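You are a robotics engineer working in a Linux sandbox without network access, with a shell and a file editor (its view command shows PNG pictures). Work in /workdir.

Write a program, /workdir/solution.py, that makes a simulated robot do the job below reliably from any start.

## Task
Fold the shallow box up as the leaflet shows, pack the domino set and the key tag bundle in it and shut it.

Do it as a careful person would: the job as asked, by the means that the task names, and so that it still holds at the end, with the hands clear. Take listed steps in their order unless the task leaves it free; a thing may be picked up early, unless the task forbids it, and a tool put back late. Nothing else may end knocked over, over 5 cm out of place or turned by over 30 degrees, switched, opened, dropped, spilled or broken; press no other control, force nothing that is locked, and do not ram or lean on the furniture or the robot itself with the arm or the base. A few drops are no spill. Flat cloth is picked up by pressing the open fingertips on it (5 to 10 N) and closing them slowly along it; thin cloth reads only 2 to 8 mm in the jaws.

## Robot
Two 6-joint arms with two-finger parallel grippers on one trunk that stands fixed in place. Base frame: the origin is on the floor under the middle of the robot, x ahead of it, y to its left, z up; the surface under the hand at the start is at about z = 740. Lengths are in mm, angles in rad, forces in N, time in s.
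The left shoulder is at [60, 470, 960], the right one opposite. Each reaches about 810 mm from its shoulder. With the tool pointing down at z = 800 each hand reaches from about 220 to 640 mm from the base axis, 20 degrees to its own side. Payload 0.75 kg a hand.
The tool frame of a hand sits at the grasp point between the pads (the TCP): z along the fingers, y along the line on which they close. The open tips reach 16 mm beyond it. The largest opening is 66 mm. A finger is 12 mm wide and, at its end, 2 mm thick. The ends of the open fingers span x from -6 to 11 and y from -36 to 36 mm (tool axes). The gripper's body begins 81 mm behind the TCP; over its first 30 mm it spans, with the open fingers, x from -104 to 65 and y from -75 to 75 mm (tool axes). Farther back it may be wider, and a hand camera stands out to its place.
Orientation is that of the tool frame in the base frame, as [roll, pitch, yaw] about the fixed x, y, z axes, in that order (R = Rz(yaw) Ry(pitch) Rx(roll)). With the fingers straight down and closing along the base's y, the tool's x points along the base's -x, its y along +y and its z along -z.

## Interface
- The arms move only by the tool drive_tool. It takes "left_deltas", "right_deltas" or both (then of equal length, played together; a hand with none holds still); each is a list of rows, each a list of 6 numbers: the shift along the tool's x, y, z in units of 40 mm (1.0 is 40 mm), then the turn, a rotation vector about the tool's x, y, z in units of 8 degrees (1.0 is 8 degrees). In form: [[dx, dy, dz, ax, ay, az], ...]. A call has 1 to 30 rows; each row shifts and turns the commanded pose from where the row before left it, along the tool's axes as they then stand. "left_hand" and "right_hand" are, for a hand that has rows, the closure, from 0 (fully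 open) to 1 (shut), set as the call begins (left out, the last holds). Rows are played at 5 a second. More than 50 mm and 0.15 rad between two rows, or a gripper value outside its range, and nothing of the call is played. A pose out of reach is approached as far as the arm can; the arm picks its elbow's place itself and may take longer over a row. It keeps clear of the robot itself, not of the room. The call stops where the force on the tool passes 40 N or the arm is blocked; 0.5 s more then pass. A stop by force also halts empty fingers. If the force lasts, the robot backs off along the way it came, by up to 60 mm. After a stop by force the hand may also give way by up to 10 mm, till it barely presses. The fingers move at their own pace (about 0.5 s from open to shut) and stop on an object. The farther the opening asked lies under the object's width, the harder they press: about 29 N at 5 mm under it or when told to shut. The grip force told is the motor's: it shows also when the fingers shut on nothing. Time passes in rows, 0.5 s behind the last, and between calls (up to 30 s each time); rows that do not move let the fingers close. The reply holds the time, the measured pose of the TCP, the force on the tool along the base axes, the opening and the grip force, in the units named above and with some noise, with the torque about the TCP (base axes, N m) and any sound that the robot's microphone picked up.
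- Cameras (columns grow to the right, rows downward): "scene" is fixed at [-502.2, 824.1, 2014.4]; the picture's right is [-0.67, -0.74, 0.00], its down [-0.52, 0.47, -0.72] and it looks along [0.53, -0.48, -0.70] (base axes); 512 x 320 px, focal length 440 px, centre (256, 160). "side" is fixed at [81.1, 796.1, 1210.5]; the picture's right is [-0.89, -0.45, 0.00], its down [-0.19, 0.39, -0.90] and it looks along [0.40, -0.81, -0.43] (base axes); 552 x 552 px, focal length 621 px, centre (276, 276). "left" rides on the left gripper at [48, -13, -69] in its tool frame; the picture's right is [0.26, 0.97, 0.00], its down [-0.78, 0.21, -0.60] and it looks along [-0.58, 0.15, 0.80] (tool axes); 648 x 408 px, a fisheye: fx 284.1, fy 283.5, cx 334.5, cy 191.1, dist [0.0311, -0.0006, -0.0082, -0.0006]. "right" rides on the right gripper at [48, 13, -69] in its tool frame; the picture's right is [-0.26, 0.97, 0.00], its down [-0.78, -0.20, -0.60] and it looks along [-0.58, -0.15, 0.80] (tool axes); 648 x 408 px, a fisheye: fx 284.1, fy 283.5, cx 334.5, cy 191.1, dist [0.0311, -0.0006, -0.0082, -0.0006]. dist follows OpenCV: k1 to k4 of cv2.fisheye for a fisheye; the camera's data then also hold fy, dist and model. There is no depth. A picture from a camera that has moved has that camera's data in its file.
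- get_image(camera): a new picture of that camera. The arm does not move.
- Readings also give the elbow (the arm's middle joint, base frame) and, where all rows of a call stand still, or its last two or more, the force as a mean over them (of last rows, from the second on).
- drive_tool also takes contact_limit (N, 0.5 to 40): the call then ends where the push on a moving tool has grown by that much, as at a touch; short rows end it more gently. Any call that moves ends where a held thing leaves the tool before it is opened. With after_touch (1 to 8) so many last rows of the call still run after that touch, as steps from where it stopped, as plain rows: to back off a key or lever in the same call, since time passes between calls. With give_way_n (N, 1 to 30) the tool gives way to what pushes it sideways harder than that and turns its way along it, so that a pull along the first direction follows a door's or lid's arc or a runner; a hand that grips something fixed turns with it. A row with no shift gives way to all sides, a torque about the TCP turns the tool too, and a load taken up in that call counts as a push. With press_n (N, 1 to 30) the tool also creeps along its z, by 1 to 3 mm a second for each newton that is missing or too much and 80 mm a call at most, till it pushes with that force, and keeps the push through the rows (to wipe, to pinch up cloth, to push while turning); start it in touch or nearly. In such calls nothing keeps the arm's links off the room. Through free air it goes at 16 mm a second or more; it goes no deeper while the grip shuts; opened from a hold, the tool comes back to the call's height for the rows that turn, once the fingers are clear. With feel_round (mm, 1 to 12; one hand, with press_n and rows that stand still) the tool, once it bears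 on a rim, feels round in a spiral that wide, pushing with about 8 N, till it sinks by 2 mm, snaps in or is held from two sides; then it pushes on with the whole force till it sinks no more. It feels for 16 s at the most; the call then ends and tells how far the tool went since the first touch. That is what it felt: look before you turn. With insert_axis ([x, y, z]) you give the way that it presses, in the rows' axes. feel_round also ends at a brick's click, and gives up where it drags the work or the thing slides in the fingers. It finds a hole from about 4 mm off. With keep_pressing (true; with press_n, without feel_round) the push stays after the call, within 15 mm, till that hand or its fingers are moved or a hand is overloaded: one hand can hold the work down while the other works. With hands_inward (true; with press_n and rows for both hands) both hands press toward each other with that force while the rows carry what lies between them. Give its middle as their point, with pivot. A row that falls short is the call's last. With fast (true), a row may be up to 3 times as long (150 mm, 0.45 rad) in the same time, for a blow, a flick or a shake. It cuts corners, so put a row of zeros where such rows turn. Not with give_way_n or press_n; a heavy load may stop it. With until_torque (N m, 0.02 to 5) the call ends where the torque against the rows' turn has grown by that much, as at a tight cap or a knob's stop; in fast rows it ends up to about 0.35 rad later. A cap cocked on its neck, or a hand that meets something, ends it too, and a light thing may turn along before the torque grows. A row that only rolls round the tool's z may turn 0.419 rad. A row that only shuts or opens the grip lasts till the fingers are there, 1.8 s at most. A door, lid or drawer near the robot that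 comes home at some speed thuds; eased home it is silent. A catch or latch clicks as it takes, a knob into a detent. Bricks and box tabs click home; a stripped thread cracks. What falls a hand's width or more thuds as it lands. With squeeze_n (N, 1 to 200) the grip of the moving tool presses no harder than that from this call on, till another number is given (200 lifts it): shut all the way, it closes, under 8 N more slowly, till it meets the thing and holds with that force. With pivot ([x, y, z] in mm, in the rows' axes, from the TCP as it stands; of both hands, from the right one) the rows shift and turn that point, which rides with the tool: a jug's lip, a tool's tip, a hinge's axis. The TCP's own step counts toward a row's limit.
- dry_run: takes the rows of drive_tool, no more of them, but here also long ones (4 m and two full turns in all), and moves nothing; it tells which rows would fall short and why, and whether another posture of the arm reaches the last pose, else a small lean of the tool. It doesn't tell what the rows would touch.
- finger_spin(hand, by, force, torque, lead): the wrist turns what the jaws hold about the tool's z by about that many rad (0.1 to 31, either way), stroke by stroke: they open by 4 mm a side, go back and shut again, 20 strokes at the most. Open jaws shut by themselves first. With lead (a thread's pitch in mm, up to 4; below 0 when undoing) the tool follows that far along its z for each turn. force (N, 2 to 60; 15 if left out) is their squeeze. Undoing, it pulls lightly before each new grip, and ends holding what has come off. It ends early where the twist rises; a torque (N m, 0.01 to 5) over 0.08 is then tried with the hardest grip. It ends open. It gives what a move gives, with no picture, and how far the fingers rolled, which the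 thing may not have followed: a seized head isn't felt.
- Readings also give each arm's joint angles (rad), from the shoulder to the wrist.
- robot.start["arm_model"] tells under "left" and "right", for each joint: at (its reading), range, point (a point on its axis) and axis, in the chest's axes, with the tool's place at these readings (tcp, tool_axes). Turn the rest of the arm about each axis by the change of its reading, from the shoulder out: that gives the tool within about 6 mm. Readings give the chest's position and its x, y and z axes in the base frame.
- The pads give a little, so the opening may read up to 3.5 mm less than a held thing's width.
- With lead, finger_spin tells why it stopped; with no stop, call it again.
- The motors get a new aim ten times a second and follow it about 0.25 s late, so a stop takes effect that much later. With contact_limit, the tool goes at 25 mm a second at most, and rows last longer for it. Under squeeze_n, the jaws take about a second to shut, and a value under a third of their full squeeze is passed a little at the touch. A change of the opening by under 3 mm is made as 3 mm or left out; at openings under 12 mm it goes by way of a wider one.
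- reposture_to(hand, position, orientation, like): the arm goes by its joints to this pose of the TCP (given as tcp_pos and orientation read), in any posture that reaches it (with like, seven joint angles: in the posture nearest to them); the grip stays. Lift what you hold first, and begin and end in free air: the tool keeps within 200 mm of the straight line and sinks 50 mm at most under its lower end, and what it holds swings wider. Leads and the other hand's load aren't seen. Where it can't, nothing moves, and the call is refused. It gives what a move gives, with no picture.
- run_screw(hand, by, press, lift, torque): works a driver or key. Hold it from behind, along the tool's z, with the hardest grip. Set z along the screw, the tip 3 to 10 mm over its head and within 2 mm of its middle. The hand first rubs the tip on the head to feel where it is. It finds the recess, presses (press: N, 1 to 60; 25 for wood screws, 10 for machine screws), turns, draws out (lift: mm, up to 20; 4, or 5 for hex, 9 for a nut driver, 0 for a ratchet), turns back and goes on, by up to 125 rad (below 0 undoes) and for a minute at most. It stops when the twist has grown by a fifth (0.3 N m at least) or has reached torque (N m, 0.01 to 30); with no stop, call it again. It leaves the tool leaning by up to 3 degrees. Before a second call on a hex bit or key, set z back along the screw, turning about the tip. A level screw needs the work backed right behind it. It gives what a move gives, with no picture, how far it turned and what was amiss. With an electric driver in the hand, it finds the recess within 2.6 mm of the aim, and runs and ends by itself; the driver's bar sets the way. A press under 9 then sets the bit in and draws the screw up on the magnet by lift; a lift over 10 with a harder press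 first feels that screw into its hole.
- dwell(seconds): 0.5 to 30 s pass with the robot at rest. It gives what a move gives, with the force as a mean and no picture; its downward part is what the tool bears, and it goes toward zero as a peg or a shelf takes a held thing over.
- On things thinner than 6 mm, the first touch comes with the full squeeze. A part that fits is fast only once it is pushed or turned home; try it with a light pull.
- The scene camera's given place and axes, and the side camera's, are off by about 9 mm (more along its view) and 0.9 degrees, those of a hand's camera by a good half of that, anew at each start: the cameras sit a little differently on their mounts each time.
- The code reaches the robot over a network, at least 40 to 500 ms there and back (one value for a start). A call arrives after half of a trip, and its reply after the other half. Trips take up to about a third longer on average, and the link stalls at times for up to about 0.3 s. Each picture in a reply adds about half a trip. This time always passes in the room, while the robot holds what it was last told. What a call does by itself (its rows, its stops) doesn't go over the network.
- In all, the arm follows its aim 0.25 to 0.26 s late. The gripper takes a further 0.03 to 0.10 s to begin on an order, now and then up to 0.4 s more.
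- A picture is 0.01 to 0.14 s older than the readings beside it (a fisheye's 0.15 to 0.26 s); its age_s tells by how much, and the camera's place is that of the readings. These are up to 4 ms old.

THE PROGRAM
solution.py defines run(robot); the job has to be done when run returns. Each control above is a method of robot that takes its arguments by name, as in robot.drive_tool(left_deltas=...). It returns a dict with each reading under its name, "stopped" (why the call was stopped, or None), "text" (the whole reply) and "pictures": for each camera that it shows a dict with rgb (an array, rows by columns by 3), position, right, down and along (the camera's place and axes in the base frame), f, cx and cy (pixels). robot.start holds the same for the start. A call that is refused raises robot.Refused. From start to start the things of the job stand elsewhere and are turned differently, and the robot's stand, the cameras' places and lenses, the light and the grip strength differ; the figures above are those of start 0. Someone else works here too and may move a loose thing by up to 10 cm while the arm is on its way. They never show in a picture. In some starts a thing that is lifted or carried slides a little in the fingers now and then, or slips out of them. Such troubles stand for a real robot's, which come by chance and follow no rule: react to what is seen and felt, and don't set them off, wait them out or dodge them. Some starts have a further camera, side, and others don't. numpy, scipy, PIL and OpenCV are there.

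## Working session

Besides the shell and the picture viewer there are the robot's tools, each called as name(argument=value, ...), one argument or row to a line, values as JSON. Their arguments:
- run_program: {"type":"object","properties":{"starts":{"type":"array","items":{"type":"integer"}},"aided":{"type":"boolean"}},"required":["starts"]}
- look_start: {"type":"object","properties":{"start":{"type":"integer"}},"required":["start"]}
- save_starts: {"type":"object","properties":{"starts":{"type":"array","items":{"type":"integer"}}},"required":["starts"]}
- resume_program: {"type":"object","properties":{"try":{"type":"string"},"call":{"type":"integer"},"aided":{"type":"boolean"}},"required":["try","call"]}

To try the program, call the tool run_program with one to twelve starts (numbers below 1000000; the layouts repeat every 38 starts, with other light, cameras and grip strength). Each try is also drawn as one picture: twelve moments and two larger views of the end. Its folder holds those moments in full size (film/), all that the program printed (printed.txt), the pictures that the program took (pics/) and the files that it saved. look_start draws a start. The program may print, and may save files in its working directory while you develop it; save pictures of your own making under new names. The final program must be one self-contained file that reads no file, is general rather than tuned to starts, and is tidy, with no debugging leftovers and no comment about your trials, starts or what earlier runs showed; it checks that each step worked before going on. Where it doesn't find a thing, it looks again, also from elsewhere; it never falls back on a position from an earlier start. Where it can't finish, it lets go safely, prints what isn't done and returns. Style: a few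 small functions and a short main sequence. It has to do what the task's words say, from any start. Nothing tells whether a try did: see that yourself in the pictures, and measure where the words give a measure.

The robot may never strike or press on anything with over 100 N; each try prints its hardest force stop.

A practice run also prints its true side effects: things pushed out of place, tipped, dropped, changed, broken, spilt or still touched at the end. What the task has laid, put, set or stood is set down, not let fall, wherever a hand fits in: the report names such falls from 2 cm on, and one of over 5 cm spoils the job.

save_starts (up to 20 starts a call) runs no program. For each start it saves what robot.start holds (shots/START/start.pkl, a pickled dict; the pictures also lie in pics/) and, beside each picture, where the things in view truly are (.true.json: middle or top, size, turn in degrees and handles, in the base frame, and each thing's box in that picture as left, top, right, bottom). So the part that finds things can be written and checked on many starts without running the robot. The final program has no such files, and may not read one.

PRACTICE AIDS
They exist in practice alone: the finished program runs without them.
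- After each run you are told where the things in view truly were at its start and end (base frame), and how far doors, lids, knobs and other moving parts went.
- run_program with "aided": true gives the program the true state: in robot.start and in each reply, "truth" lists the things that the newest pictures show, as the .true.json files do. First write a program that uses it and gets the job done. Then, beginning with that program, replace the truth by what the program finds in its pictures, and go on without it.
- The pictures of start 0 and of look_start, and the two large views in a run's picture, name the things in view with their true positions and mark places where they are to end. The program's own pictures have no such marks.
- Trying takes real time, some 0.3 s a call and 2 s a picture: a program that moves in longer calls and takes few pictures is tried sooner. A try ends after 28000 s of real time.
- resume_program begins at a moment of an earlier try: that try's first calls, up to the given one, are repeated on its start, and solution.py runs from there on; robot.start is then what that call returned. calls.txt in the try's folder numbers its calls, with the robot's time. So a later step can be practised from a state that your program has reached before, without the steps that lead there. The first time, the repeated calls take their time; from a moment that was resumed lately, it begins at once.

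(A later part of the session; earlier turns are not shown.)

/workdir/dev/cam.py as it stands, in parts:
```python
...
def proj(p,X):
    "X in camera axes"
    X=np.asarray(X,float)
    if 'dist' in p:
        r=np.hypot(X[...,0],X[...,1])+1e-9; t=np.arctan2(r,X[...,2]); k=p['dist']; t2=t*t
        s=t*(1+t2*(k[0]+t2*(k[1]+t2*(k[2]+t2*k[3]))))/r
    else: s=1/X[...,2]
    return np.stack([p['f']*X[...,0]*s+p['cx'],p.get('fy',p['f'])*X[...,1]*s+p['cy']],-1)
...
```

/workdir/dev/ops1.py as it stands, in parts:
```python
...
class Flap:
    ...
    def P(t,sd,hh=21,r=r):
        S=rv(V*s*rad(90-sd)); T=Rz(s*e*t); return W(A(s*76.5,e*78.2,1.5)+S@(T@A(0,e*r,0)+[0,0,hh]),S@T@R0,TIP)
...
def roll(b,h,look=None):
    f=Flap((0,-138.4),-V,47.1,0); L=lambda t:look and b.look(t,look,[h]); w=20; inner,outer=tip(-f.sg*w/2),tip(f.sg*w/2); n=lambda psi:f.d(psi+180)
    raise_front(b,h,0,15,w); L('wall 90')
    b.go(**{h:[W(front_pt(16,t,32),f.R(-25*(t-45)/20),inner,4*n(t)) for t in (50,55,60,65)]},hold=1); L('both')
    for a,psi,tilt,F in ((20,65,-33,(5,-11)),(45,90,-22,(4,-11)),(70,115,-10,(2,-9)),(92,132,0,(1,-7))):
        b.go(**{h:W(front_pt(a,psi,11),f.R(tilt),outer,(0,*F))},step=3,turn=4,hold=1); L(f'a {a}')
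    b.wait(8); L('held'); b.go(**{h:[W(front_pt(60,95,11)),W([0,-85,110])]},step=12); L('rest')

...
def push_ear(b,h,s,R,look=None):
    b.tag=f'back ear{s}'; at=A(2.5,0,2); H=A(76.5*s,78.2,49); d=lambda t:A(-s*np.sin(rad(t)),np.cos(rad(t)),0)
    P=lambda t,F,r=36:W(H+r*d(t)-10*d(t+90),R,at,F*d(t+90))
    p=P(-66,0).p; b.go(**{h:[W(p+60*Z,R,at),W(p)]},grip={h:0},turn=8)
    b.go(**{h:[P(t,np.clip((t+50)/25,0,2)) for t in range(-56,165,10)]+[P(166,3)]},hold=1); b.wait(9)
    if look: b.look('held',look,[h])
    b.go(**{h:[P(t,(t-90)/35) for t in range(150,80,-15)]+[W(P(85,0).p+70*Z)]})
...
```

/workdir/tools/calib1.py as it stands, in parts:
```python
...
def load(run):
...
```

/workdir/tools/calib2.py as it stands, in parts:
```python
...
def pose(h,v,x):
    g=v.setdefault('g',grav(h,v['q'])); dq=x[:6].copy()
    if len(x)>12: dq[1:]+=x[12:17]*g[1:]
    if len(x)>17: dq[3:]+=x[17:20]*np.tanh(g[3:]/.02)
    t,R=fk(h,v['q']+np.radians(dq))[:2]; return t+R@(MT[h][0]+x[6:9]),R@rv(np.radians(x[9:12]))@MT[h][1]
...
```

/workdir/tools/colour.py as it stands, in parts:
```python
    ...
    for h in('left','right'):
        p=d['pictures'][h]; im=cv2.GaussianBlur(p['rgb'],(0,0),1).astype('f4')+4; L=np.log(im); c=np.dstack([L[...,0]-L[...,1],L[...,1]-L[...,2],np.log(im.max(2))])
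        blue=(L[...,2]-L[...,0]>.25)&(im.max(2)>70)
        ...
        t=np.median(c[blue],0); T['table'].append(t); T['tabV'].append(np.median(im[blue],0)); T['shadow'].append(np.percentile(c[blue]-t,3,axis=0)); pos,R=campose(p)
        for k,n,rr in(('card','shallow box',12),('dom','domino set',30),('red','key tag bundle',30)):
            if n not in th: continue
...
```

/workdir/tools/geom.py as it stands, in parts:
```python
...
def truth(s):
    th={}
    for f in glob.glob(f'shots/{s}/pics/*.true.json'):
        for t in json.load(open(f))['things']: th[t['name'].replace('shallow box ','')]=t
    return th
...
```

```bash
mkdir -p /workdir/src; cd /workdir; cat > src/core.py <<'E'
"""Fold a mailer box up from its flat blank, pack two things in it and shut it.

Lengths are in mm, angles in degrees (joints in rad), forces in N. The box's frame has u across it, v towards
the lid and z up from the table. All is planned with the lid on the robot's left; where it lies on the right,
the world is mirrored and the hands swap roles.
"""
from collections import namedtuple
from copy import copy

import cv2
import numpy as np
from scipy.spatial.transform import Rotation

TABLE = 740.0
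U, V, Z = np.eye(3)


class Failed(Exception):
    """A step did not work."""


# ---------------------------------------------------------------- geometry

def vec(*values):
    return np.array(values, float)


def turn(axis, degrees=1.0):
    return cv2.Rodrigues(np.radians(degrees) * np.asarray(axis, float))[0]


def rotvec(R):
    return Rotation.from_matrix(R).as_rotvec()


def unit(v):
    return v / np.maximum(np.linalg.norm(v, axis=-1, keepdims=True), 1e-9)


def tool(yaw=0, tilt=0, towards=0):
    """Fingers down, closing along v turned by yaw, then tilted to point towards a heading."""
    return turn(turn(Z, towards) @ -V, tilt) @ turn(Z, yaw) @ np.diag([-1.0, 1.0, -1.0])


def tip(y=0.0):
    """A fingertip in tool axes, y from the middle of the jaws."""
    return vec(2.5, y, 16)


# The point `at` of the tool goes to p with orientation R and pushes with F. None keeps the last R or at.
Way = namedtuple('Way', 'p R at F')


class Frame:
    """A place on the table."""

    def __init__(self, x=0.0, y=0.0, yaw=0.0):
        self.pose = vec(x, y, yaw)

    @property
    def axes(self):
        return turn(Z, self.pose[2])

    def world(self, p):
        return np.asarray(p, float) @ self.axes.T + [*self.pose[:2], TABLE]

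    def local(self, p):
        return (p - vec(*self.pose[:2], TABLE)) @ self.axes

    def way(self, p, R=None, at=None, F=(0, 0, 0)):
        return Way(self.world(p), None if R is None else self.axes @ R, at, self.axes @ F)


# ---------------------------------------------------------------- arms

UPPER_ARM, FOREARM, HAND, ELBOW_BEND = 305.9, 300.0, 199.8, 0.1974
LOWEST, HIGHEST = vec(-3.05, -1.81, 0.035, -3.05, -1.83, -3.05), vec(3.05, 1.22, 3.1, 3.05, 2.19, 3.05)
STIFFNESS = vec(46, 300, 280, 25, 200, 15) * 1000      # N mm per rad
FRICTION = vec(2.6, 12.8, 6.5, 3.5, 3.8, 2) / 1000     # rad that a joint trails its command
FLANGE = np.array([[0, 0, 1.0], [0, 1, 0], [-1, 0, 0]])
OPEN = 66


def spin(axis, rad):
    return cv2.Rodrigues(rad * axis)[0]


class Arm:
    """One arm. It plans in true joint angles and makes up for their offsets, sag, friction and give."""

    def __init__(self, rig, side):
        self.rig, self.side = rig, side
        self.name = 'left' if side * rig.mirror[1] > 0 else 'right'
        self.shoulder = vec(60, 470 * side, 960)
        self.errors = np.zeros(12)      # joint offsets, shift and turn of the camera on its mount
        start, M = rig.robot.start, rig.mirror
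        R, camera = Rotation.from_euler('xyz', start[self.name + '_orientation']).as_matrix(), start['pictures'][self.name]
        self.mount = (M * ((np.array(camera['position']) - start[self.name + '_tcp_pos']) @ R),
                      M[:, None] * (R.T @ np.array([camera['right'], camera['down'], camera['along']]).T))
        self.at = tip()
        self.resync()

    def chain(self, q):
        """The tool's position and orientation, and a point on each joint's axis with its direction."""
        s, R = -self.side, spin(Z, -self.side * q[0])
        elbow = self.shoulder + R @ spin(V, q[1] + ELBOW_BEND) @ Z * UPPER_ARM
        fore = R @ spin(V, q[1] + q[2] - np.pi / 2) @ spin(U, s * q[3])
        wrist, hand = elbow + fore[:, 0] * FOREARM, fore @ spin(V, q[4]) @ spin(U, s * q[5])
        axes = [s * Z, R[:, 1], R[:, 1], s * fore[:, 0], fore[:, 1], s * hand[:, 0]]
        points = [self.shoulder, self.shoulder, elbow, wrist, wrist, wrist]
        return wrist + hand[:, 0] * HAND, hand @ FLANGE, np.array(points), np.array(axes)

    def solve(self, p, R):
        """The joint angles for a tool pose, or None."""
        s, w = -self.side, p - R[:, 2] * HAND - self.shoulder
        d = np.linalg.norm(w)
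        if not 150 < d < UPPER_ARM + FOREARM - 2:
            return None
        q0 = s * np.arctan2(w[1], w[0])
        q1 = np.arccos(w[2] / d) - np.arccos((UPPER_ARM ** 2 + d * d - FOREARM ** 2) / (2 * UPPER_ARM * d)) - ELBOW_BEND
        q2 = np.arccos((d * d - UPPER_ARM ** 2 - FOREARM ** 2) / (2 * UPPER_ARM * FOREARM)) + ELBOW_BEND
        M = (spin(Z, s * q0) @ spin(V, q1 + q2 - np.pi / 2)).T @ R @ FLANGE.T
        q = vec(q0, q1, q2, s * np.arctan2(M[1, 0], -M[2, 0]), np.arccos(np.clip(M[0, 0], -1, 1)),
                s * np.arctan2(M[0, 1], M[0, 2]))
        return q if np.all((LOWEST < q - self.offsets) & (q - self.offsets < HIGHEST)) else None

    def sag(self, q):
        """What the command must exceed the joint angles by to carry the arm's weight."""
        _, R, points, axes = self.chain(q)
        masses = [(0.75, points[3] + R[:, 2] * 90), (0.7, points[2:4].mean(0)), (0.8, points[1:3].mean(0))]
        shoulder, elbow = (sum(m * np.cross(p - points[j], Z) @ axes[j] for m, p in masses[:4 - j]) for j in (1, 2))
        return vec(0, 31.4 * shoulder, 21.6 * elbow, 0, 0, 0) / 1e6

    @property
    def offsets(self):
        return np.radians(self.errors[:6])

    @property
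    def joints(self):
        return np.delete(self.rig.reading[self.name + '_joint angles'], 2)

    @property
    def width(self):
        return self.rig.reading[self.name + '_width']

    @property
    def force(self):
        return self.rig.mirror * self.rig.reading[self.name + '_force']

    @property
    def torque(self):
        return -1000 * self.rig.mirror * self.rig.reading[self.name + '_ft_torque']

    def where(self, at=None):
        p, R = self.chain(self.joints + self.offsets)[:2]
        return p + R @ (self.at if at is None else at)

    def camera(self, joints):
        p, R = self.chain(joints + self.offsets)[:2]
        return p + R @ (self.mount[0] + self.errors[6:9]), R @ turn(self.errors[9:]) @ self.mount[1]

    def resync(self, q=None):
        """Plan on from the joint angles q, else from where the arm stands."""
        self.aim = self.joints + self.offsets if q is None else q
        self.goal, self.push, self.slack = self.chain(self.aim)[:2], np.zeros(3), np.zeros(6)
        self.sent = self.chain(self.aim - self.offsets + self.sag(self.aim))[:2]

    def reaches(self, way):
        return self.solve(way.p - way.R @ way.at, way.R) is not None

    def jump(self, way):
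        """Go through free air by the joints."""
        q, M = self.solve(way.p - way.R @ way.at, way.R), self.rig.mirror
        if q is None:
            raise Failed(f'the {self.name} hand cannot reach {way.p.round()}')
        self.at = way.at
        self.resync(q)
        angles = Rotation.from_matrix(M[:, None] * self.sent[1] * M).as_euler('xyz')
        stop = self.rig.call('reposture_to', hand=self.name, position=(M * self.sent[0]).tolist(),
                             orientation=angles.tolist(), like=np.insert(q - self.offsets, 2, 0).tolist())
        if stop:
            raise Failed(stop)

    def command(self, point, R, push):
        """The pose to send so that the tool's point comes there and pushes that hard."""
        q = self.solve(point - R @ self.at, R)
        if q is None or abs(q - self.aim).max() > 0.8:
            self.resync()
            raise Failed(f'the {self.name} hand cannot reach {point.round()}')
        _, _, points, axes = self.chain(q)
        aim = q + np.cross(axes, point - points) @ push / STIFFNESS
        self.slack, self.aim = np.clip(self.slack + (aim - self.aim) / 0.002, -1, 1), aim
        return self.chain(aim - self.offsets + self.sag(q) + self.slack * FRICTION)[:2]

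    def go(self, *ways, grip=None, squeeze=None, step=30, swing=6, hold=0):
        """Go straight from way to way, by at most step mm and swing degrees a row, then rest for hold rows."""
        poses = []
        for way in ways:
            (p, R), self.at = self.goal, self.at if way.at is None else way.at
            start, twist = p + R @ self.at, np.zeros(3) if way.R is None else rotvec(R.T @ way.R)
            n = int(max(np.linalg.norm(way.p - start) / step, np.degrees(np.linalg.norm(twist)) / swing) * 0.999) + 1
            poses += [self.command(start + f * (way.p - start), R @ spin(twist, f), self.push + f * (way.F - self.push))
                      for f in np.arange(1, n + 1) / n]
            R = R @ spin(twist, 1)
            self.goal, self.push = (way.p - R @ self.at, R), way.F
        options = {} if grip is None else {self.name + '_hand': float(np.clip(1 - grip / OPEN, 0, 1))}
        if squeeze:
            options['squeeze_n'] = squeeze
        poses = poses or [self.sent]
        self.play(poses + poses[-1:] * hold, options)

    def play(self, poses, options):
        """Send poses as rows. Card that slips off the fingers stops a call; then both arms take up their aims again."""
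        while poses:
            rows, done, M = [], [], self.rig.mirror
            for (p0, R0), (p1, R1) in zip([self.sent] + poses, poses):
                shift, twist = (p1 - p0) @ R0, rotvec(R0.T @ R1)
                n = int(max(np.linalg.norm(shift) / 48, np.linalg.norm(twist) / 0.145)) + 1
                if len(rows) + n > 30:
                    break
                rows += [[*M * (shift @ spin(twist, i / n)) / 40 / n, *-M * np.degrees(twist) / 8 / n] for i in range(n)]
                done.append(len(rows))
            stop = self.rig.call('drive_tool', **{self.name + '_deltas': np.array(rows).tolist()}, **options)
            if not stop:
                self.sent, poses = poses[len(done) - 1], poses[len(done):]
                continue
            if 'left the tool' not in stop:
                raise Failed(stop)
            other = self.rig.front if self is self.rig.back else self.rig.back
            aim, poses = other.sent, poses[np.searchsorted(done, int(stop.split()[3])):]
            for arm in (self, other):
                arm.sent = arm.chain(arm.joints + arm.sag(arm.aim))[:2]
            other.play([aim], {})

    def rise(self, height, **options):
        """Ease off and go straight up to a height over the table."""
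        p = self.goal[0] + self.goal[1] @ self.at
        self.go(*(Way(vec(*p[:2], z), None, None, np.zeros(3)) for z in (p[2], max(p[2], TABLE + height))), **options)


class Rig:
    """The robot, seen as it is or in a mirror. One arm works at the box's front and one at its back."""

    def __init__(self, robot):
        self.robot, self.reading, self.clicks = robot, robot.start, 0
        self.face(1)

    def face(self, sign):
        self.mirror = vec(1, sign, 1)
        self.front, self.back = self.arms = Arm(self, -1), Arm(self, 1)

    def call(self, control, **arguments):
        try:
            self.reading = getattr(self.robot, control)(**arguments)
        except self.robot.Refused as refusal:
            return f'refused: {refusal}'
        self.clicks += sum(line.count('click') for line in self.reading['text'].split('\n') if line.startswith('heard'))
        return self.reading['stopped']

    def wait(self, seconds):
        self.call('dwell', seconds=seconds)


E
cat > src/vision.py <<'E'
# ---------------------------------------------------------------- the box

CARD, WALL, LID = 3.0, 50.0, 152.8
Panel = namedtuple('Panel', 'parent crease outward corners')


def blank():
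    """The panels of the flat blank, parents first. Paired ones carry the sign of their u."""
    def whole(*half):
        return [*half, *((-u, v) for u, v in reversed(half))]
    panels = {
        'base': Panel(None, (0, 0), V, whole((76.5, -81.6), (76.5, 81.6))),
        'front': Panel('base', (0, -81.6), -V, whole((77.7, -131.5), (77.7, -81.6))),
        'top': Panel('front', (0, -131.5), -V, whole((73.7, -138.4), (73.7, -131.5))),
        'inner': Panel('top', (0, -138.4), -V, whole((25, -185.5), (28, -188.7), (55, -188.7), (58, -185.5),
                                                     (70.5, -185.5), (73.5, -138.4))),
        'back': Panel('base', (0, 81.6), V, whole((75.5, 81.6), (75.5, 131.8))),
        'lid': Panel('back', (0, 131.8), V, whole((72, 131.8), (72, 284.6))),
        'flap': Panel('lid', (0, 284.6), V, whole((67.5, 284.6), (54, 325)))}
    for s in (1, -1):
        def half(*corners):
            return [(s * u, v) for u, v in corners][::s]
        panels['side', s] = Panel('base', (76.5 * s, 0), s * U, half(
            (76.5, -78.2), (126.3, -78.2), (126.3, 78.2), (76.5, 78.2)))
        panels['front ear', s] = Panel(('side', s), (0, -78.2), -V, half(
            (79, -137.3), (114, -137.3), (124.5, -117), (124.5, -78.2), (79, -78.2)))
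        panels['back ear', s] = Panel(('side', s), (0, 78.2), V, half(
            (79, 78.2), (124.5, 78.2), (124.5, 116), (115, 135.6), (79, 135.6)))
        panels['wing', s] = Panel('lid', (72 * s, 0), s * U, half(
            (72, 138.5), (80, 141), (88, 146), (94, 152), (104, 167), (113.3, 183), (113.3, 261), (72, 277)))
    return panels


def rim(corners):
    """Points along an outline on the card's two faces, and the outward direction at each."""
    points, normals = [], []
    for a, b in zip(np.array(corners, float), np.roll(corners, -1, 0)):
        length = np.linalg.norm(b - a)
        for d in np.arange(2.5, length - 2, 4):
            points.append([[*a + (b - a) * d / length, z] for z in (0, CARD)])
            normals.append([(b - a)[1] / length, (a - b)[0] / length, 0])
    return np.array(points), np.array(normals)


PANELS = blank()
RIMS = {name: rim(panel.corners) for name, panel in PANELS.items()}


class Box(Frame):
    """Where the box lies and how far each of its creases is folded."""

    def __init__(self, *pose):
        super().__init__(*pose)
        self.angles = dict.fromkeys(PANELS, 0.0)

    def placements(self):
        placed = {None: (self.axes, self.world(np.zeros(3)))}
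        for name, panel in PANELS.items():
            (R, t), crease = placed[panel.parent], vec(*panel.crease, CARD / 2)
            fold = R @ turn((panel.outward[1], -panel.outward[0], 0), self.angles[name])
            placed[name] = fold, t + (R - fold) @ crease
        return [(name, *placed[name]) for name in PANELS]

    def edges(self):
        """Points on the panels' edges, with the directions outward and along the edge."""
        parts = [(RIMS[name][0] @ R.T + t, RIMS[name][1] @ R.T, np.cross(Z, RIMS[name][1]) @ R.T)
                 for name, R, t in self.placements()]
        return [np.concatenate(part) for part in zip(*parts)]

    def silhouette(self, eye, grid):
        """The part of the table that the box hides from an eye."""
        mask = np.zeros(grid.shape, np.uint8)
        for name, R, t in self.placements():
            corners = np.array([(u, v, z) for u, v in PANELS[name].corners for z in (0, CARD)]) @ R.T + t
            cv2.fillConvexPoly(mask, cv2.convexHull(np.int32(grid.pixels(corners, eye) * 16)), 1, shift=4)
        return mask


# ---------------------------------------------------------------- seeing

class Grid:
    """A map of the table: rows along x, columns along y."""

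    def __init__(self, centre, half, cell):
        self.corner, self.cell = np.subtract(centre[:2], half), cell
        self.shape = tuple(int(2 * h / cell) + 1 for h in half)

    def points(self, height=0):
        xy = np.moveaxis(np.indices(self.shape), 0, -1) * self.cell + self.corner
        return np.dstack([xy, np.full(self.shape, TABLE + height)])

    def pixels(self, points, eye):
        """Column and row of the places that lie behind the points, seen from the eye."""
        scale = (eye[2] - TABLE) / np.maximum(eye[2] - points[..., 2:], 10)
        return ((eye[:2] + (points[..., :2] - eye[:2]) * scale - self.corner) / self.cell)[..., ::-1]


ROOM = Grid((500, 0), (340, 700), 4)


class View:
    """A hand camera's picture. Its pixels are sorted by their colour relative to the blue table's."""

    def __init__(self, arm, joints, picture):
        self.arm, self.joints, self.lens = arm, joints, picture
        rgb = cv2.GaussianBlur(picture['rgb'].astype(np.float32), (0, 0), 0.8) + 4
        log = np.log(rgb)
        colour = np.dstack([log[..., 0] - log[..., 1], log[..., 1] - log[..., 2], log.max(2)])
        blue = (log[..., 2] - log[..., 0] > 0.2) & (rgb.max(2) > 70)
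        if blue.sum() < 2000:
            raise Failed('the table is not in view')
        red, yellow, light = np.moveaxis(colour - np.median(colour[blue], 0), 2, 0)
        self.table = (red + yellow < 0.3) & (light > -0.9)
        self.card = (red + yellow > 0.74) & (red < 0.8) & (light > -1.0)
        self.colours = {'domino set': (yellow > 0.57) & (red < 0.6) & (light > -0.6),
                        'key tag bundle': (red > 0.9) & (light > -0.8)}
        self.warmth = rgb[..., 0] - rgb[..., 2]

    @classmethod
    def take(cls, arm):
        arm.rig.wait(0.5)
        return cls(arm, arm.joints, arm.rig.robot.get_image(camera=arm.name)['pictures'][arm.name])

    @property
    def camera(self):
        return self.arm.camera(self.joints)

    def sample(self, image, points, camera=None):
        """What an image of this view holds at an array of points in the room."""
        (eye, axes), lens = camera or self.camera, self.lens
        x, y, z = np.moveaxis((points - eye) @ axes, -1, 0)
        r = np.hypot(x, y) + 1e-9
        angle = np.minimum(np.arctan2(r, z), 1.4)
        scale = angle * np.polyval([*lens['dist'][::-1], 1], angle ** 2) / r
        return cv2.remap(np.float32(image), np.float32(lens['f'] * x * scale + lens['cx']),
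                         np.float32(lens['fy'] * y * scale + lens['cy']), cv2.INTER_LINEAR)

    def evidence(self, grid):
        """A map with 1 where card shows within the table's outline, -1 where the table shows, else 0."""
        table, card = (self.sample(image, grid.points()) for image in (self.table, self.card))
        solid, inside = cv2.erode(np.uint8(table > 0.9), np.ones((5, 5))), np.zeros(grid.shape, np.float32)
        if solid.any():
            cv2.fillConvexPoly(inside, cv2.convexHull(cv2.findNonZero(solid)), 1)
        return card * inside - table

    def search(self, box, yaws):
        """Put the box where its silhouette agrees best with the picture."""
        evidence, found = cv2.copyMakeBorder(self.evidence(ROOM), 85, 85, 85, 85, cv2.BORDER_CONSTANT), []
        for box.pose[2] in yaws:
            shape = box.silhouette(self.camera[0], Grid(box.pose, (340, 340), ROOM.cell))
            _, score, _, at = cv2.minMaxLoc(cv2.matchTemplate(evidence, np.float32(shape), cv2.TM_CCORR))
            found.append((score, *ROOM.corner + vec(*at[::-1]) * ROOM.cell, box.pose[2]))
        box.pose = vec(*max(found)[1:])

    def match(self, box, reach, camera=None):
        """Find the box's outline against the table, up to reach mm from where it should be.

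        Gives the edge points found, the plane of sight that each lies in (camera axes) and the share found."""
        eye, axes = camera or self.camera
        points, outward, along = box.edges()
        normals = unit(np.cross(points[:, 0] - eye, along))
        normals *= np.sign((normals * outward).sum(1, keepdims=True))
        face = ((points[:, 1] - points[:, 0]) * normals).sum(1) > 0
        points, grid = points[np.arange(len(face)), face * 1], Grid(box.pose, (400, 400), 1)
        column, row = np.clip(np.rint(grid.pixels(points + 3 * normals, eye)), 0, 800).astype(int).T
        index = np.flatnonzero(box.silhouette(eye, grid)[row, column] == 0)
        steps = np.arange(-reach - 3, reach + 3.1, 0.5)
        lines = points[index, None] + normals[index, None] * steps[:, None]
        card, table, warmth = (self.sample(image, lines, (eye, axes)) for image in (self.card, self.table, self.warmth))
        drop = (warmth[:, 4:-8] - warmth[:, 8:-4]) * (card[:, :-12] > 0.5) * (table[:, 12:] > 0.5)
        seen, wrong = drop.max(1) > 4, (table.min(1) > 0.5) | (card.min(1) > 0.5) & (lines[:, -1, 0] > self.arm.rig.edge)
        rays = lines[np.arange(len(index)), drop.argmax(1) + 6] - eye
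        planes = unit(np.cross(rays, along[index])) * 200 / np.linalg.norm(rays, axis=1, keepdims=True)
        return (index[seen], face[index][seen] * 1), planes[seen] @ axes, seen.sum() / max((seen | wrong).sum(), 1)


def misses(points, planes, camera):
    """How far points lie off their planes of sight, as if seen from 200 mm."""
    return ((points - camera[0]) @ camera[1] * planes).sum(1)


def robust_fit(residuals, x, spread, scale, prior=None):
    """Gauss-Newton with Cauchy weights; x is drawn towards the prior by its spread."""
    prior = x if prior is None else prior
    for _ in range(4):
        r = residuals(x)
        J = np.array([residuals(x + d) - r for d in np.eye(len(x)) * 0.01]).T * 100
        weighted = J.T * 0.1 / (1 + (r / scale) ** 2)
        x = x - np.linalg.solve(weighted @ J + np.diag(spread ** -2.0), weighted @ r + (x - prior) / spread ** 2)
    return x


def align(view, box):
    """Match the flat blank in a view whose camera is not calibrated yet."""
    box, x = copy(box), np.zeros(6)
    box.pose = box.pose.copy()
    view.search(box, box.pose[2] + np.arange(-12, 13, 3))
    points, (eye, axes) = box.edges()[0], view.camera

    def camera(x):
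        return eye + x[:3], turn(x[3:]) @ axes
    for reach in (20, 12, 8, 5, 3, 3):
        index, planes, share = view.match(box, reach, camera(x))
        x = robust_fit(lambda x: misses(points[index], planes, camera(x)), x, vec(30, 30, 10, 5, 5, 5), reach / 4, 0 * x)
    return (view, index, planes) if share > 0.8 and len(planes) > 80 else None


def calibrate(rig, box, matches):
    """Fit both arms' errors and the blank's place to all matches. Gives each view's typical miss."""
    def residuals(x):
        box.pose, rig.front.errors, rig.back.errors = x[:3], x[3:15], x[15:]
        points = box.edges()[0]
        return [misses(points[index], planes, view.camera) for view, index, planes in matches]
    x, spread = np.r_[box.pose, np.zeros(24)], np.r_[50, 50, 10, ([1, 1, 1, 2, 2, 3] + [4] * 3 + [0.5] * 3) * 2]
    prior = x
    for scale in (20, 5, 1.5):
        x = robust_fit(lambda x: np.concatenate(residuals(x)), x, spread, scale, prior)
    return np.array([np.median(abs(r)) for r in residuals(x)])


E
cat > /tmp/t1.py <<'E'
import pickle,time,sys
exec(open('/workdir/src/core.py').read()+open('/workdir/src/vision.py').read())
sys.path.insert(0,'tools'); from geom import truth
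np.set_printoptions(suppress=True,precision=1,linewidth=200)
class R: pass
for s in (0,18,25):
    r=R(); r.start=pickle.load(open(f'shots/{s}/start.pkl','rb')); rig=Rig(r); t=truth(s)['shallow box']; box=Box(*t['centre'][:2],t['yaw']); rig.edge=370
    L=pickle.load(open(f'runs/025_start{s}/log.pkl','rb')); arms={a.name:a for a in rig.arms}; t0=time.time()
    Vs=[View(arms[l['cam']],np.delete(l['r'][l['cam']+'_joint angles'],2),l['pic']) for l in L if 'pic' in l]
    M=[align(v,box) for v in Vs]; print(s,len(M),sum(m is None for m in M),time.time()-t0); M=[m for m in M if m]; t0=time.time()
    for sub in (M,M[::3],M[1::3]):
        e=calibrate(rig,box,sub); print(len(sub),box.pose-[*t['centre'][:2],t['yaw']],rig.front.errors,rig.back.errors,np.percentile(e,[50,90,100]),round(time.time()-t0,1))
E
python /tmp/t1.py
```

```text
0 52 8 6.507767677307129
44 [0.9 2.1 0.1] [ 0.2  0.  -0.2  0.6 -0.9 -2.7  2.7 -3.3 -3.1 -0.1 -0.3 -0. ] [ 0.  -0.   0.1 -1.   0.4 -2.3 -0.5 -6.2 -0.5  0.  -0.3  0.2] [0.2 0.3 0.5] 2.2
15 [2.2 1.3 0.1] [ 0.1 -0.1 -0.2  0.5 -0.9 -2.7  2.3 -3.1 -2.8 -0.  -0.2 -0. ] [ 0.   0.   0.1 -1.1  0.2 -2.3 -1.5 -6.1 -1.2  0.1 -0.3  0.2] [0.2 0.3 0.6] 3.1
15 [-0.   2.4  0. ] [ 0.2  0.1 -0.3  0.6 -0.9 -2.6  2.6 -3.6 -3.4 -0.2 -0.3 -0. ] [ 0.   0.   0.1 -1.   0.4 -2.3 -0.2 -6.1 -1.3  0.1 -0.3  0.1] [0.2 0.2 0.3] 3.8
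18 52 2 6.375051736831665
50 [11.2  3.3 -0.1] [-0.5  0.4 -0.7  2.5 -2.7  2.5 -0.4 -5.1 -6.4 -0.4  0.2  0.1] [-0.   0.4 -0.5 -1.1 -1.8  3.2 -9.2  2.3  9.5 -0.1  0.  -0.1] [0.3 0.5 1. ] 2.3
17 [10.5  3.9  0. ] [-0.4  0.2 -0.4  2.6 -2.9  2.5 -0.2 -4.4 -6.4 -0.3  0.1  0.1] [-0.   0.2 -0.2 -1.1 -1.9  3.3 -8.5  1.6  9.1 -0.1 -0.  -0.1] [0.3 0.4 0.4] 3.2
17 [11.1  3.6  0. ] [-0.6  0.2 -0.6  2.6 -2.7  2.3 -0.3 -4.7 -5.1 -0.3  0.2  0.1] [-0.1  0.4 -0.6 -1.  -1.8  3.1 -9.1  2.9  9.  -0.2  0.  -0.1] [0.3 0.4 0.5] 4.1
25 52 2 6.300667762756348
50 [2.6 2.8 0.2] [-1.4 -0.3  0.3  4.6 -1.1  0.1 -1.4 -1.6 -1.5  0.2 -0.4  0. ] [-0.3 -0.3  0.2  0.   0.1 -0.5 -2.9  1.3  6.3  0.1 -0.4  0. ] [0.3 0.4 0.8] 2.8
17 [1.8 3.2 0.1] [-1.3 -0.5  0.4  4.7 -1.2  0.3 -1.7 -1.3 -0.9  0.2 -0.3  0. ] [-0.4 -0.2  0.1  0.   0.3 -0.6 -2.3  1.9  5.5  0.3 -0.5 -0. ] [0.2 0.3 0.4] 3.7
17 [2.9 2.3 0.3] [-1.4 -0.3  0.2  4.5 -1.1  0.  -1.2 -2.2 -1.8  0.1 -0.4  0. ] [-0.3 -0.3  0.2  0.   0.1 -0.4 -3.6  1.1  6.3  0.  -0.3  0. ] [0.3 0.3 0.8] 4.6
```

```bash
cd /workdir; cat > /tmp/t2.py <<'E'
import pickle,time,sys
exec(open('/workdir/src/core.py').read()+open('/workdir/src/vision.py').read())
sys.path.insert(0,'tools'); from geom import truth
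sys.path.insert(0,'dev'); from cam import proj
np.set_printoptions(suppress=True,precision=1,linewidth=200)
class R: pass
rows=[]
for s in (0,18,25):
    r=R(); r.start=pickle.load(open(f'shots/{s}/start.pkl','rb')); rig=Rig(r); t=truth(s)['shallow box']; box=Box(*t['centre'][:2],t['yaw']); rig.edge=370
    L=pickle.load(open(f'runs/025_start{s}/log.pkl','rb')); arms={a.name:a for a in rig.arms}
    Vs=[View(arms[l['cam']],np.delete(l['r'][l['cam']+'_joint angles'],2),l['pic']) for l in L if 'pic' in l]
    M=[m for m in (align(v,box) for v in Vs) if m]; calibrate(rig,box,M); row=[]
    pickle.dump([(v.arm.name,v.joints,i,p) for v,i,p in M],open(f'v/M{s}.pkl','wb'))
    for a in rig.arms:
        vs=[v for v in Vs if v.arm is a]; im=np.percentile([v.lens['rgb'] for v in vs],60,axis=0); im=np.uint8(255*(im/255)**.6); v=vs[0]
        p,Rt=a.chain(v.joints+a.offsets)[:2]; eye,ax=v.camera
        for sg in (-1,1):
            X=np.array([(x,sg*y,z) for x,y,z in [(-3.5,33,16),(8.5,33,16),(8.5,35,16),(8.5,33,0),(-3.5,33,0)]]); q=proj(v.lens,(X@Rt.T+p-eye)@ax); c=np.int32(q[:2].mean(0))-[30,22]
            w=cv2.resize(im[c[1]:c[1]+60,c[0]:c[0]+60],None,fx=5,fy=5,interpolation=cv2.INTER_CUBIC)
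            for k in q: cv2.circle(w,tuple(np.int32((k-c+.5)*5)),2,(255,0,0),-1)
            row.append(w)
    rows.append(np.hstack(row))
cv2.imwrite('v/a.png',np.vstack(rows)[...,::-1])
E
python /tmp/t2.py
```

```text
(no output)
```

View /workdir/v/a.png

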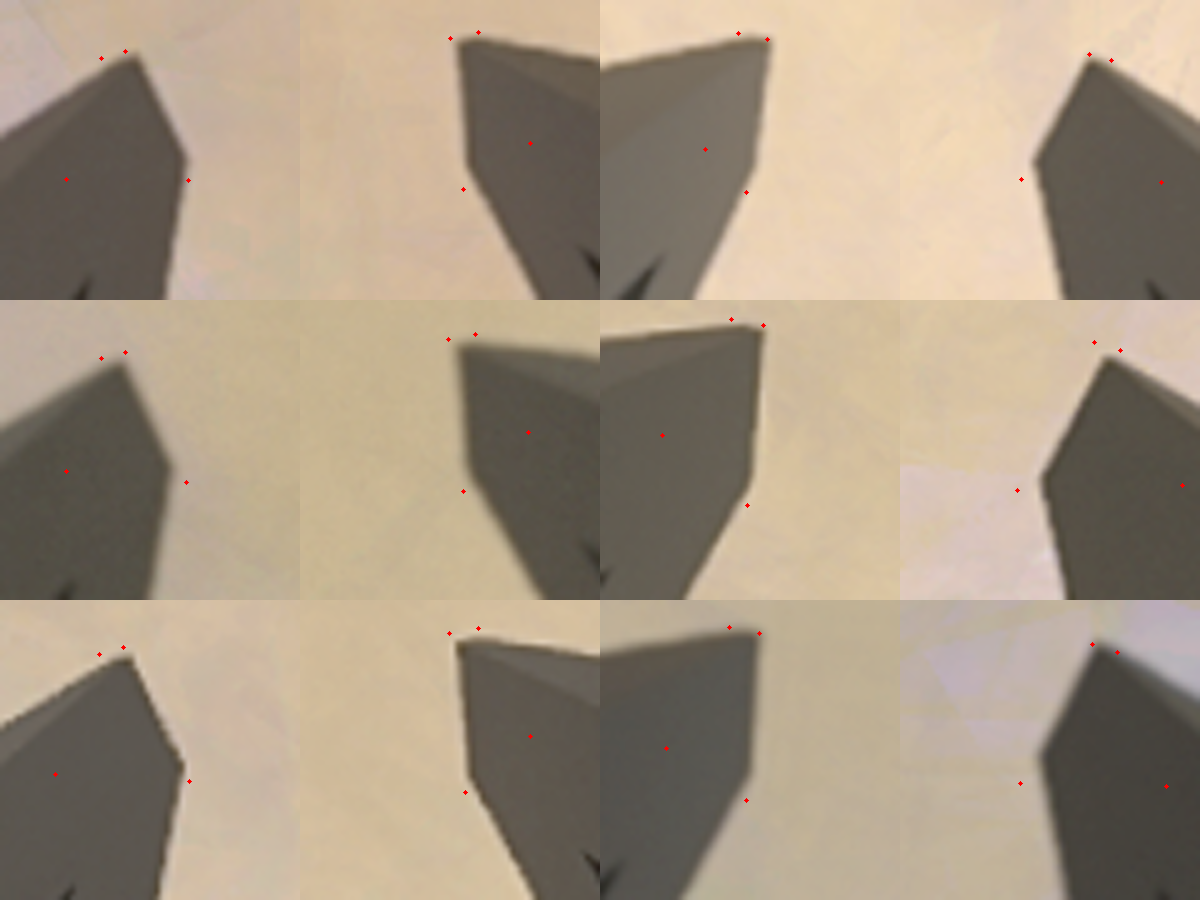

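```bash
cd /workdir; cat > /tmp/t3.py <<'E'
import pickle,time,sys
exec(open('/workdir/src/core.py').read()+open('/workdir/src/vision.py').read())
sys.path.insert(0,'tools'); from geom import truth
np.set_printoptions(suppress=True,precision=1,linewidth=200)
class R: pass
for s in (0,18,25):
    r=R(); r.start=pickle.load(open(f'shots/{s}/start.pkl','rb')); rig=Rig(r); t=truth(s)['shallow box']; box=Box(*t['centre'][:2],t['yaw']); P=box.edges()[0]; print(r.start['chest position'])
    for a in rig.arms:
        M=[m for m in pickle.load(open(f'v/M{s}.pkl','rb')) if m[0]==a.name]; O=[]
        for sp in ([1e-3]*6,[10,10,1e-3,1e-3,1e-3,1e-3],[10,10,10,1e-3,1e-3,1e-3],[10,10,10,1,1e-3,1e-3],[10,10,10,1,1,1]):
            def res(x):
                a.errors=x[:12]; out=[]; T=turn([*x[15:16]*a.side*0+x[16],x[15],0])
                for _,q,i,p in M:
                    e,ax=a.camera(q); out.append(misses(P[i]*[1,1,1],p,(a.shoulder+T@(e-a.shoulder)+x[12:15],T@ax)))
                return np.concatenate(out)
            x=np.zeros(18); spread=np.r_[[1,1,1,2,2,3]+[4]*3+[.5]*3,sp]
            for sc in (20,5,1.5): x=robust_fit(res,x,spread,sc,0*x)
            r_=res(x); T=turn([x[16],x[15],0])
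            if not O: Q=[a.solve(vec(400+u,-73-a.side*-100+v,755),tool(y)) for u,v,y in((-100,0,90),(100,0,90),(0,a.side*100,0))]
            tips=np.array([a.shoulder+T@(a.chain(q+a.offsets)[0]-a.shoulder)+x[12:15] for q in Q]); O.append(tips)
            print(s,a.name[0],round(np.sqrt(np.mean(np.minimum(r_**2,4))),3),x[:6],x[12:17],(tips-O[0]).ravel())
E
python /tmp/t3.py
```

```text
[0.0, -0.1, 959.9]
0 r 0.403 [ 0.1 -0.1  0.   0.6 -0.8 -2.7] [-0. -0.  0. -0. -0.] [0. 0. 0. 0. 0. 0. 0. 0. 0.]
0 r 0.33 [ 0.1  0.  -0.2  0.6 -0.9 -2.7] [-1.7 -1.3  0.  -0.   0. ] [-0.4 -0.3  0.  -0.3 -1.1  0.1 -0.1 -0.9  0.1]
0 r 0.33 [ 0.1  0.  -0.2  0.6 -0.9 -2.7] [-1.7 -1.3  0.1 -0.   0. ] [-0.4 -0.3  0.1 -0.4 -1.1  0.1 -0.1 -0.9  0.1]
0 r 0.329 [ 0.1  0.  -0.2  0.6 -0.9 -2.7] [-1.9 -1.3 -0.3 -0.1  0. ] [-0.4 -0.4 -0.  -0.4 -1.   0.3 -0.2 -0.8  0.1]
0 r 0.321 [ 0.1  0.4 -0.2  0.6 -0.9 -2.7] [-1.8 -1.5 -0.4 -0.3  0.3] [-0.4 -0.4 -0.3 -0.6 -0.8 -0.3 -0.4 -0.6 -0.4]Traceback (most recent call last):
  File "/tmp/t3.py", line 20, in <module>
    tips=np.array([a.shoulder+T@(a.chain(q+a.offsets)[0]-a.shoulder)+x[12:15] for q in Q]); O.append(tips)
                                         ~^~~~~~~~~~
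TypeError: unsupported operand type(s) for +: 'NoneType' and 'float'
```

```bash
cd /workdir; sed -i 's/vec(400+u,-73-a.side\*-100+v,755)/vec(400+u,a.side*150+v,755)/' /tmp/t3.py; python /tmp/t3.py
```

```text
[0.0, -0.1, 959.9]
0 r 0.403 [ 0.1 -0.1  0.   0.6 -0.8 -2.7] [-0. -0.  0. -0. -0.] [0. 0. 0. 0. 0. 0. 0. 0. 0.]
0 r 0.33 [ 0.1  0.  -0.2  0.6 -0.9 -2.7] [-1.7 -1.3  0.  -0.   0. ] [-0.4 -0.3  0.1 -0.4 -1.1  0.1 -0.1 -0.8  0.1]
0 r 0.33 [ 0.1  0.  -0.2  0.6 -0.9 -2.7] [-1.7 -1.3  0.1 -0.   0. ] [-0.4 -0.3  0.1 -0.4 -1.1  0.1 -0.1 -0.8  0.1]
0 r 0.329 [ 0.1  0.  -0.2  0.6 -0.9 -2.7] [-1.9 -1.3 -0.3 -0.1  0. ] [-0.4 -0.3 -0.  -0.4 -1.   0.3 -0.2 -0.8  0.1]
0 r 0.321 [ 0.1  0.4 -0.2  0.6 -0.9 -2.7] [-1.8 -1.5 -0.4 -0.3  0.3] [-0.4 -0.4 -0.3 -0.6 -0.9 -0.2 -0.4 -0.6 -0.3]
0 l 0.381 [ 0.2 -0.1  0.1 -1.   0.3 -2.3] [ 0. -0. -0. -0. -0.] [0. 0. 0. 0. 0. 0. 0. 0. 0.]
0 l 0.354 [ 0.1 -0.   0.1 -1.1  0.4 -2.4] [-0.4 -1.8 -0.  -0.  -0. ] [ 0.1 -0.8 -0.3  0.  -0.5 -0.4 -0.3 -0.7 -0.3]
0 l 0.354 [ 0.1 -0.1  0.1 -1.1  0.4 -2.4] [-0.4 -1.8 -0.4 -0.  -0. ] [ 0.1 -0.8 -0.4  0.  -0.5 -0.5 -0.3 -0.7 -0.4]
0 l 0.351 [ 0.1 -0.   0.1 -1.   0.4 -2.4] [-0.7 -1.7 -0.8 -0.1 -0. ] [ 0.  -0.7 -0.6 -0.1 -0.5 -0.3 -0.3 -0.7 -0.4]
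0 l 0.339 [ 0.1  0.3  0.1 -1.   0.4 -2.3] [-0.7 -1.4 -1.  -0.3 -0.3] [ 0.1 -0.7 -1.  -0.2 -0.6 -0.9 -0.4 -0.8 -0.9]
[-0.3, 0.1, 960.1]
18 r 0.993 [-0.1 -0.4  0.9  2.9 -2.7  2.7] [-0. -0.  0.  0. -0.] [0. 0. 0. 0. 0. 0. 0. 0. 0.]
18 r 0.49 [-0.5  0.3 -0.7  2.5 -2.7  2.6] [-10.7  -4.    0.   -0.    0. ] [-2.9  1.2  0.1 -3.  -3.7  0.2 -1.6 -1.9  0.1]
18 r 0.49 [-0.5  0.4 -0.7  2.5 -2.7  2.6] [-10.6  -3.9   0.3  -0.    0. ] [-2.9  1.2  0.2 -3.1 -3.7  0.2 -1.6 -1.8  0.2]
18 r 0.49 [-0.4  0.4 -0.7  2.6 -2.7  2.6] [-10.7  -3.9   0.1  -0.    0. ] [-2.9  1.2  0.1 -3.1 -3.6  0.2 -1.6 -1.8  0.1]
18 r 0.461 [-0.4  1.  -0.8  2.5 -2.8  2.6] [-11.1  -4.9  -0.2  -0.4   0.4] [-2.8  0.8 -0.3 -3.4 -3.8 -0.3 -1.8 -1.9 -0.3]
18 l 0.799 [ 0.8 -0.4  0.5 -0.7 -1.9  3.8] [-0.  0. -0. -0.  0.] [0. 0. 0. 0. 0. 0. 0. 0. 0.]
18 l 0.492 [-0.   0.4 -0.5 -1.1 -1.8  3.2] [-11.4  -3.2  -0.   -0.   -0. ] [-3.3 -3.4 -1.4 -3.6  2.  -1.8 -3.7 -0.4 -1.4]
18 l 0.485 [-0.   0.1 -0.4 -1.1 -1.7  3.2] [-11.4  -3.5  -2.8  -0.   -0. ] [-3.5 -3.3 -2.6 -3.7  1.8 -2.4 -4.  -0.5 -2.6]
18 l 0.484 [-0.   0.1 -0.4 -1.1 -1.7  3.2] [-11.3  -3.4  -3.   -0.1  -0. ] [-3.4 -3.2 -2.6 -3.7  1.8 -2.3 -3.9 -0.5 -2.5]
18 l 0.476 [-0.   0.6 -0.4 -1.  -1.7  3.2] [-11.3  -3.1  -3.   -0.3  -0.4] [-3.3 -3.2 -2.9 -3.9  1.4 -2.9 -4.1 -0.9 -3. ]
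[0.1, 0.1, 960.0]
25 r 0.625 [-1.4 -0.6  0.9  4.7 -1.1  0.3] [-0. -0.  0. -0. -0.] [0. 0. 0. 0. 0. 0. 0. 0. 0.]
25 r 0.444 [-1.4 -0.4  0.3  4.7 -1.2  0.3] [-2.6 -3.6  0.  -0.   0. ] [-0.5 -0.7 -0.  -0.5 -1.8  0.   0.3 -1.5 -0. ]
25 r 0.438 [-1.4 -0.2  0.3  4.7 -1.3  0.3] [-2.4 -3.4  1.7 -0.   0. ] [-0.5 -0.6  0.6 -0.5 -1.7  0.2  0.4 -1.5  0.5]
25 r 0.436 [-1.4 -0.1  0.3  4.7 -1.3  0.3] [-2.7 -3.3  1.3 -0.2  0. ] [-0.5 -0.6  0.2 -0.6 -1.6  0.2  0.3 -1.4  0.5]
25 r 0.416 [-1.3  0.5  0.2  4.7 -1.3  0.3] [-3.  -4.   0.7 -0.5  0.4] [-0.3 -0.8 -0.3 -0.9 -1.6 -0.5  0.2 -1.2 -0.2]
25 l 0.463 [-0.  -0.2  0.1  0.   0.1 -0.4] [ 0.  0. -0.  0. -0.] [0. 0. 0. 0. 0. 0. 0. 0. 0.]
25 l 0.459 [ 0.  -0.2  0.1  0.   0.1 -0.4] [ 0.6  0.7 -0.   0.  -0. ] [0.3 0.3 0.  0.3 0.1 0.  0.4 0.2 0. ]
25 l 0.443 [ 0.  -0.5  0.3  0.   0.2 -0.4] [ 0.7  0.5 -2.9  0.  -0. ] [ 0.2  0.3 -1.3  0.3 -0.1 -0.7  0.3  0.1 -1.2]
25 l 0.429 [-0.  -0.6  0.2 -0.1  0.3 -0.5] [ 0.8  0.4 -2.2  0.3 -0. ] [ 0.2  0.1 -0.9  0.4  0.2 -1.1  0.3  0.2 -1.4]
25 l 0.42 [-0.  -0.1  0.1 -0.   0.2 -0.5] [ 0.8  0.9 -2.4  0.1 -0.4] [ 0.3  0.1 -1.4  0.2 -0.  -1.8  0.2 -0.1 -2.1]
```

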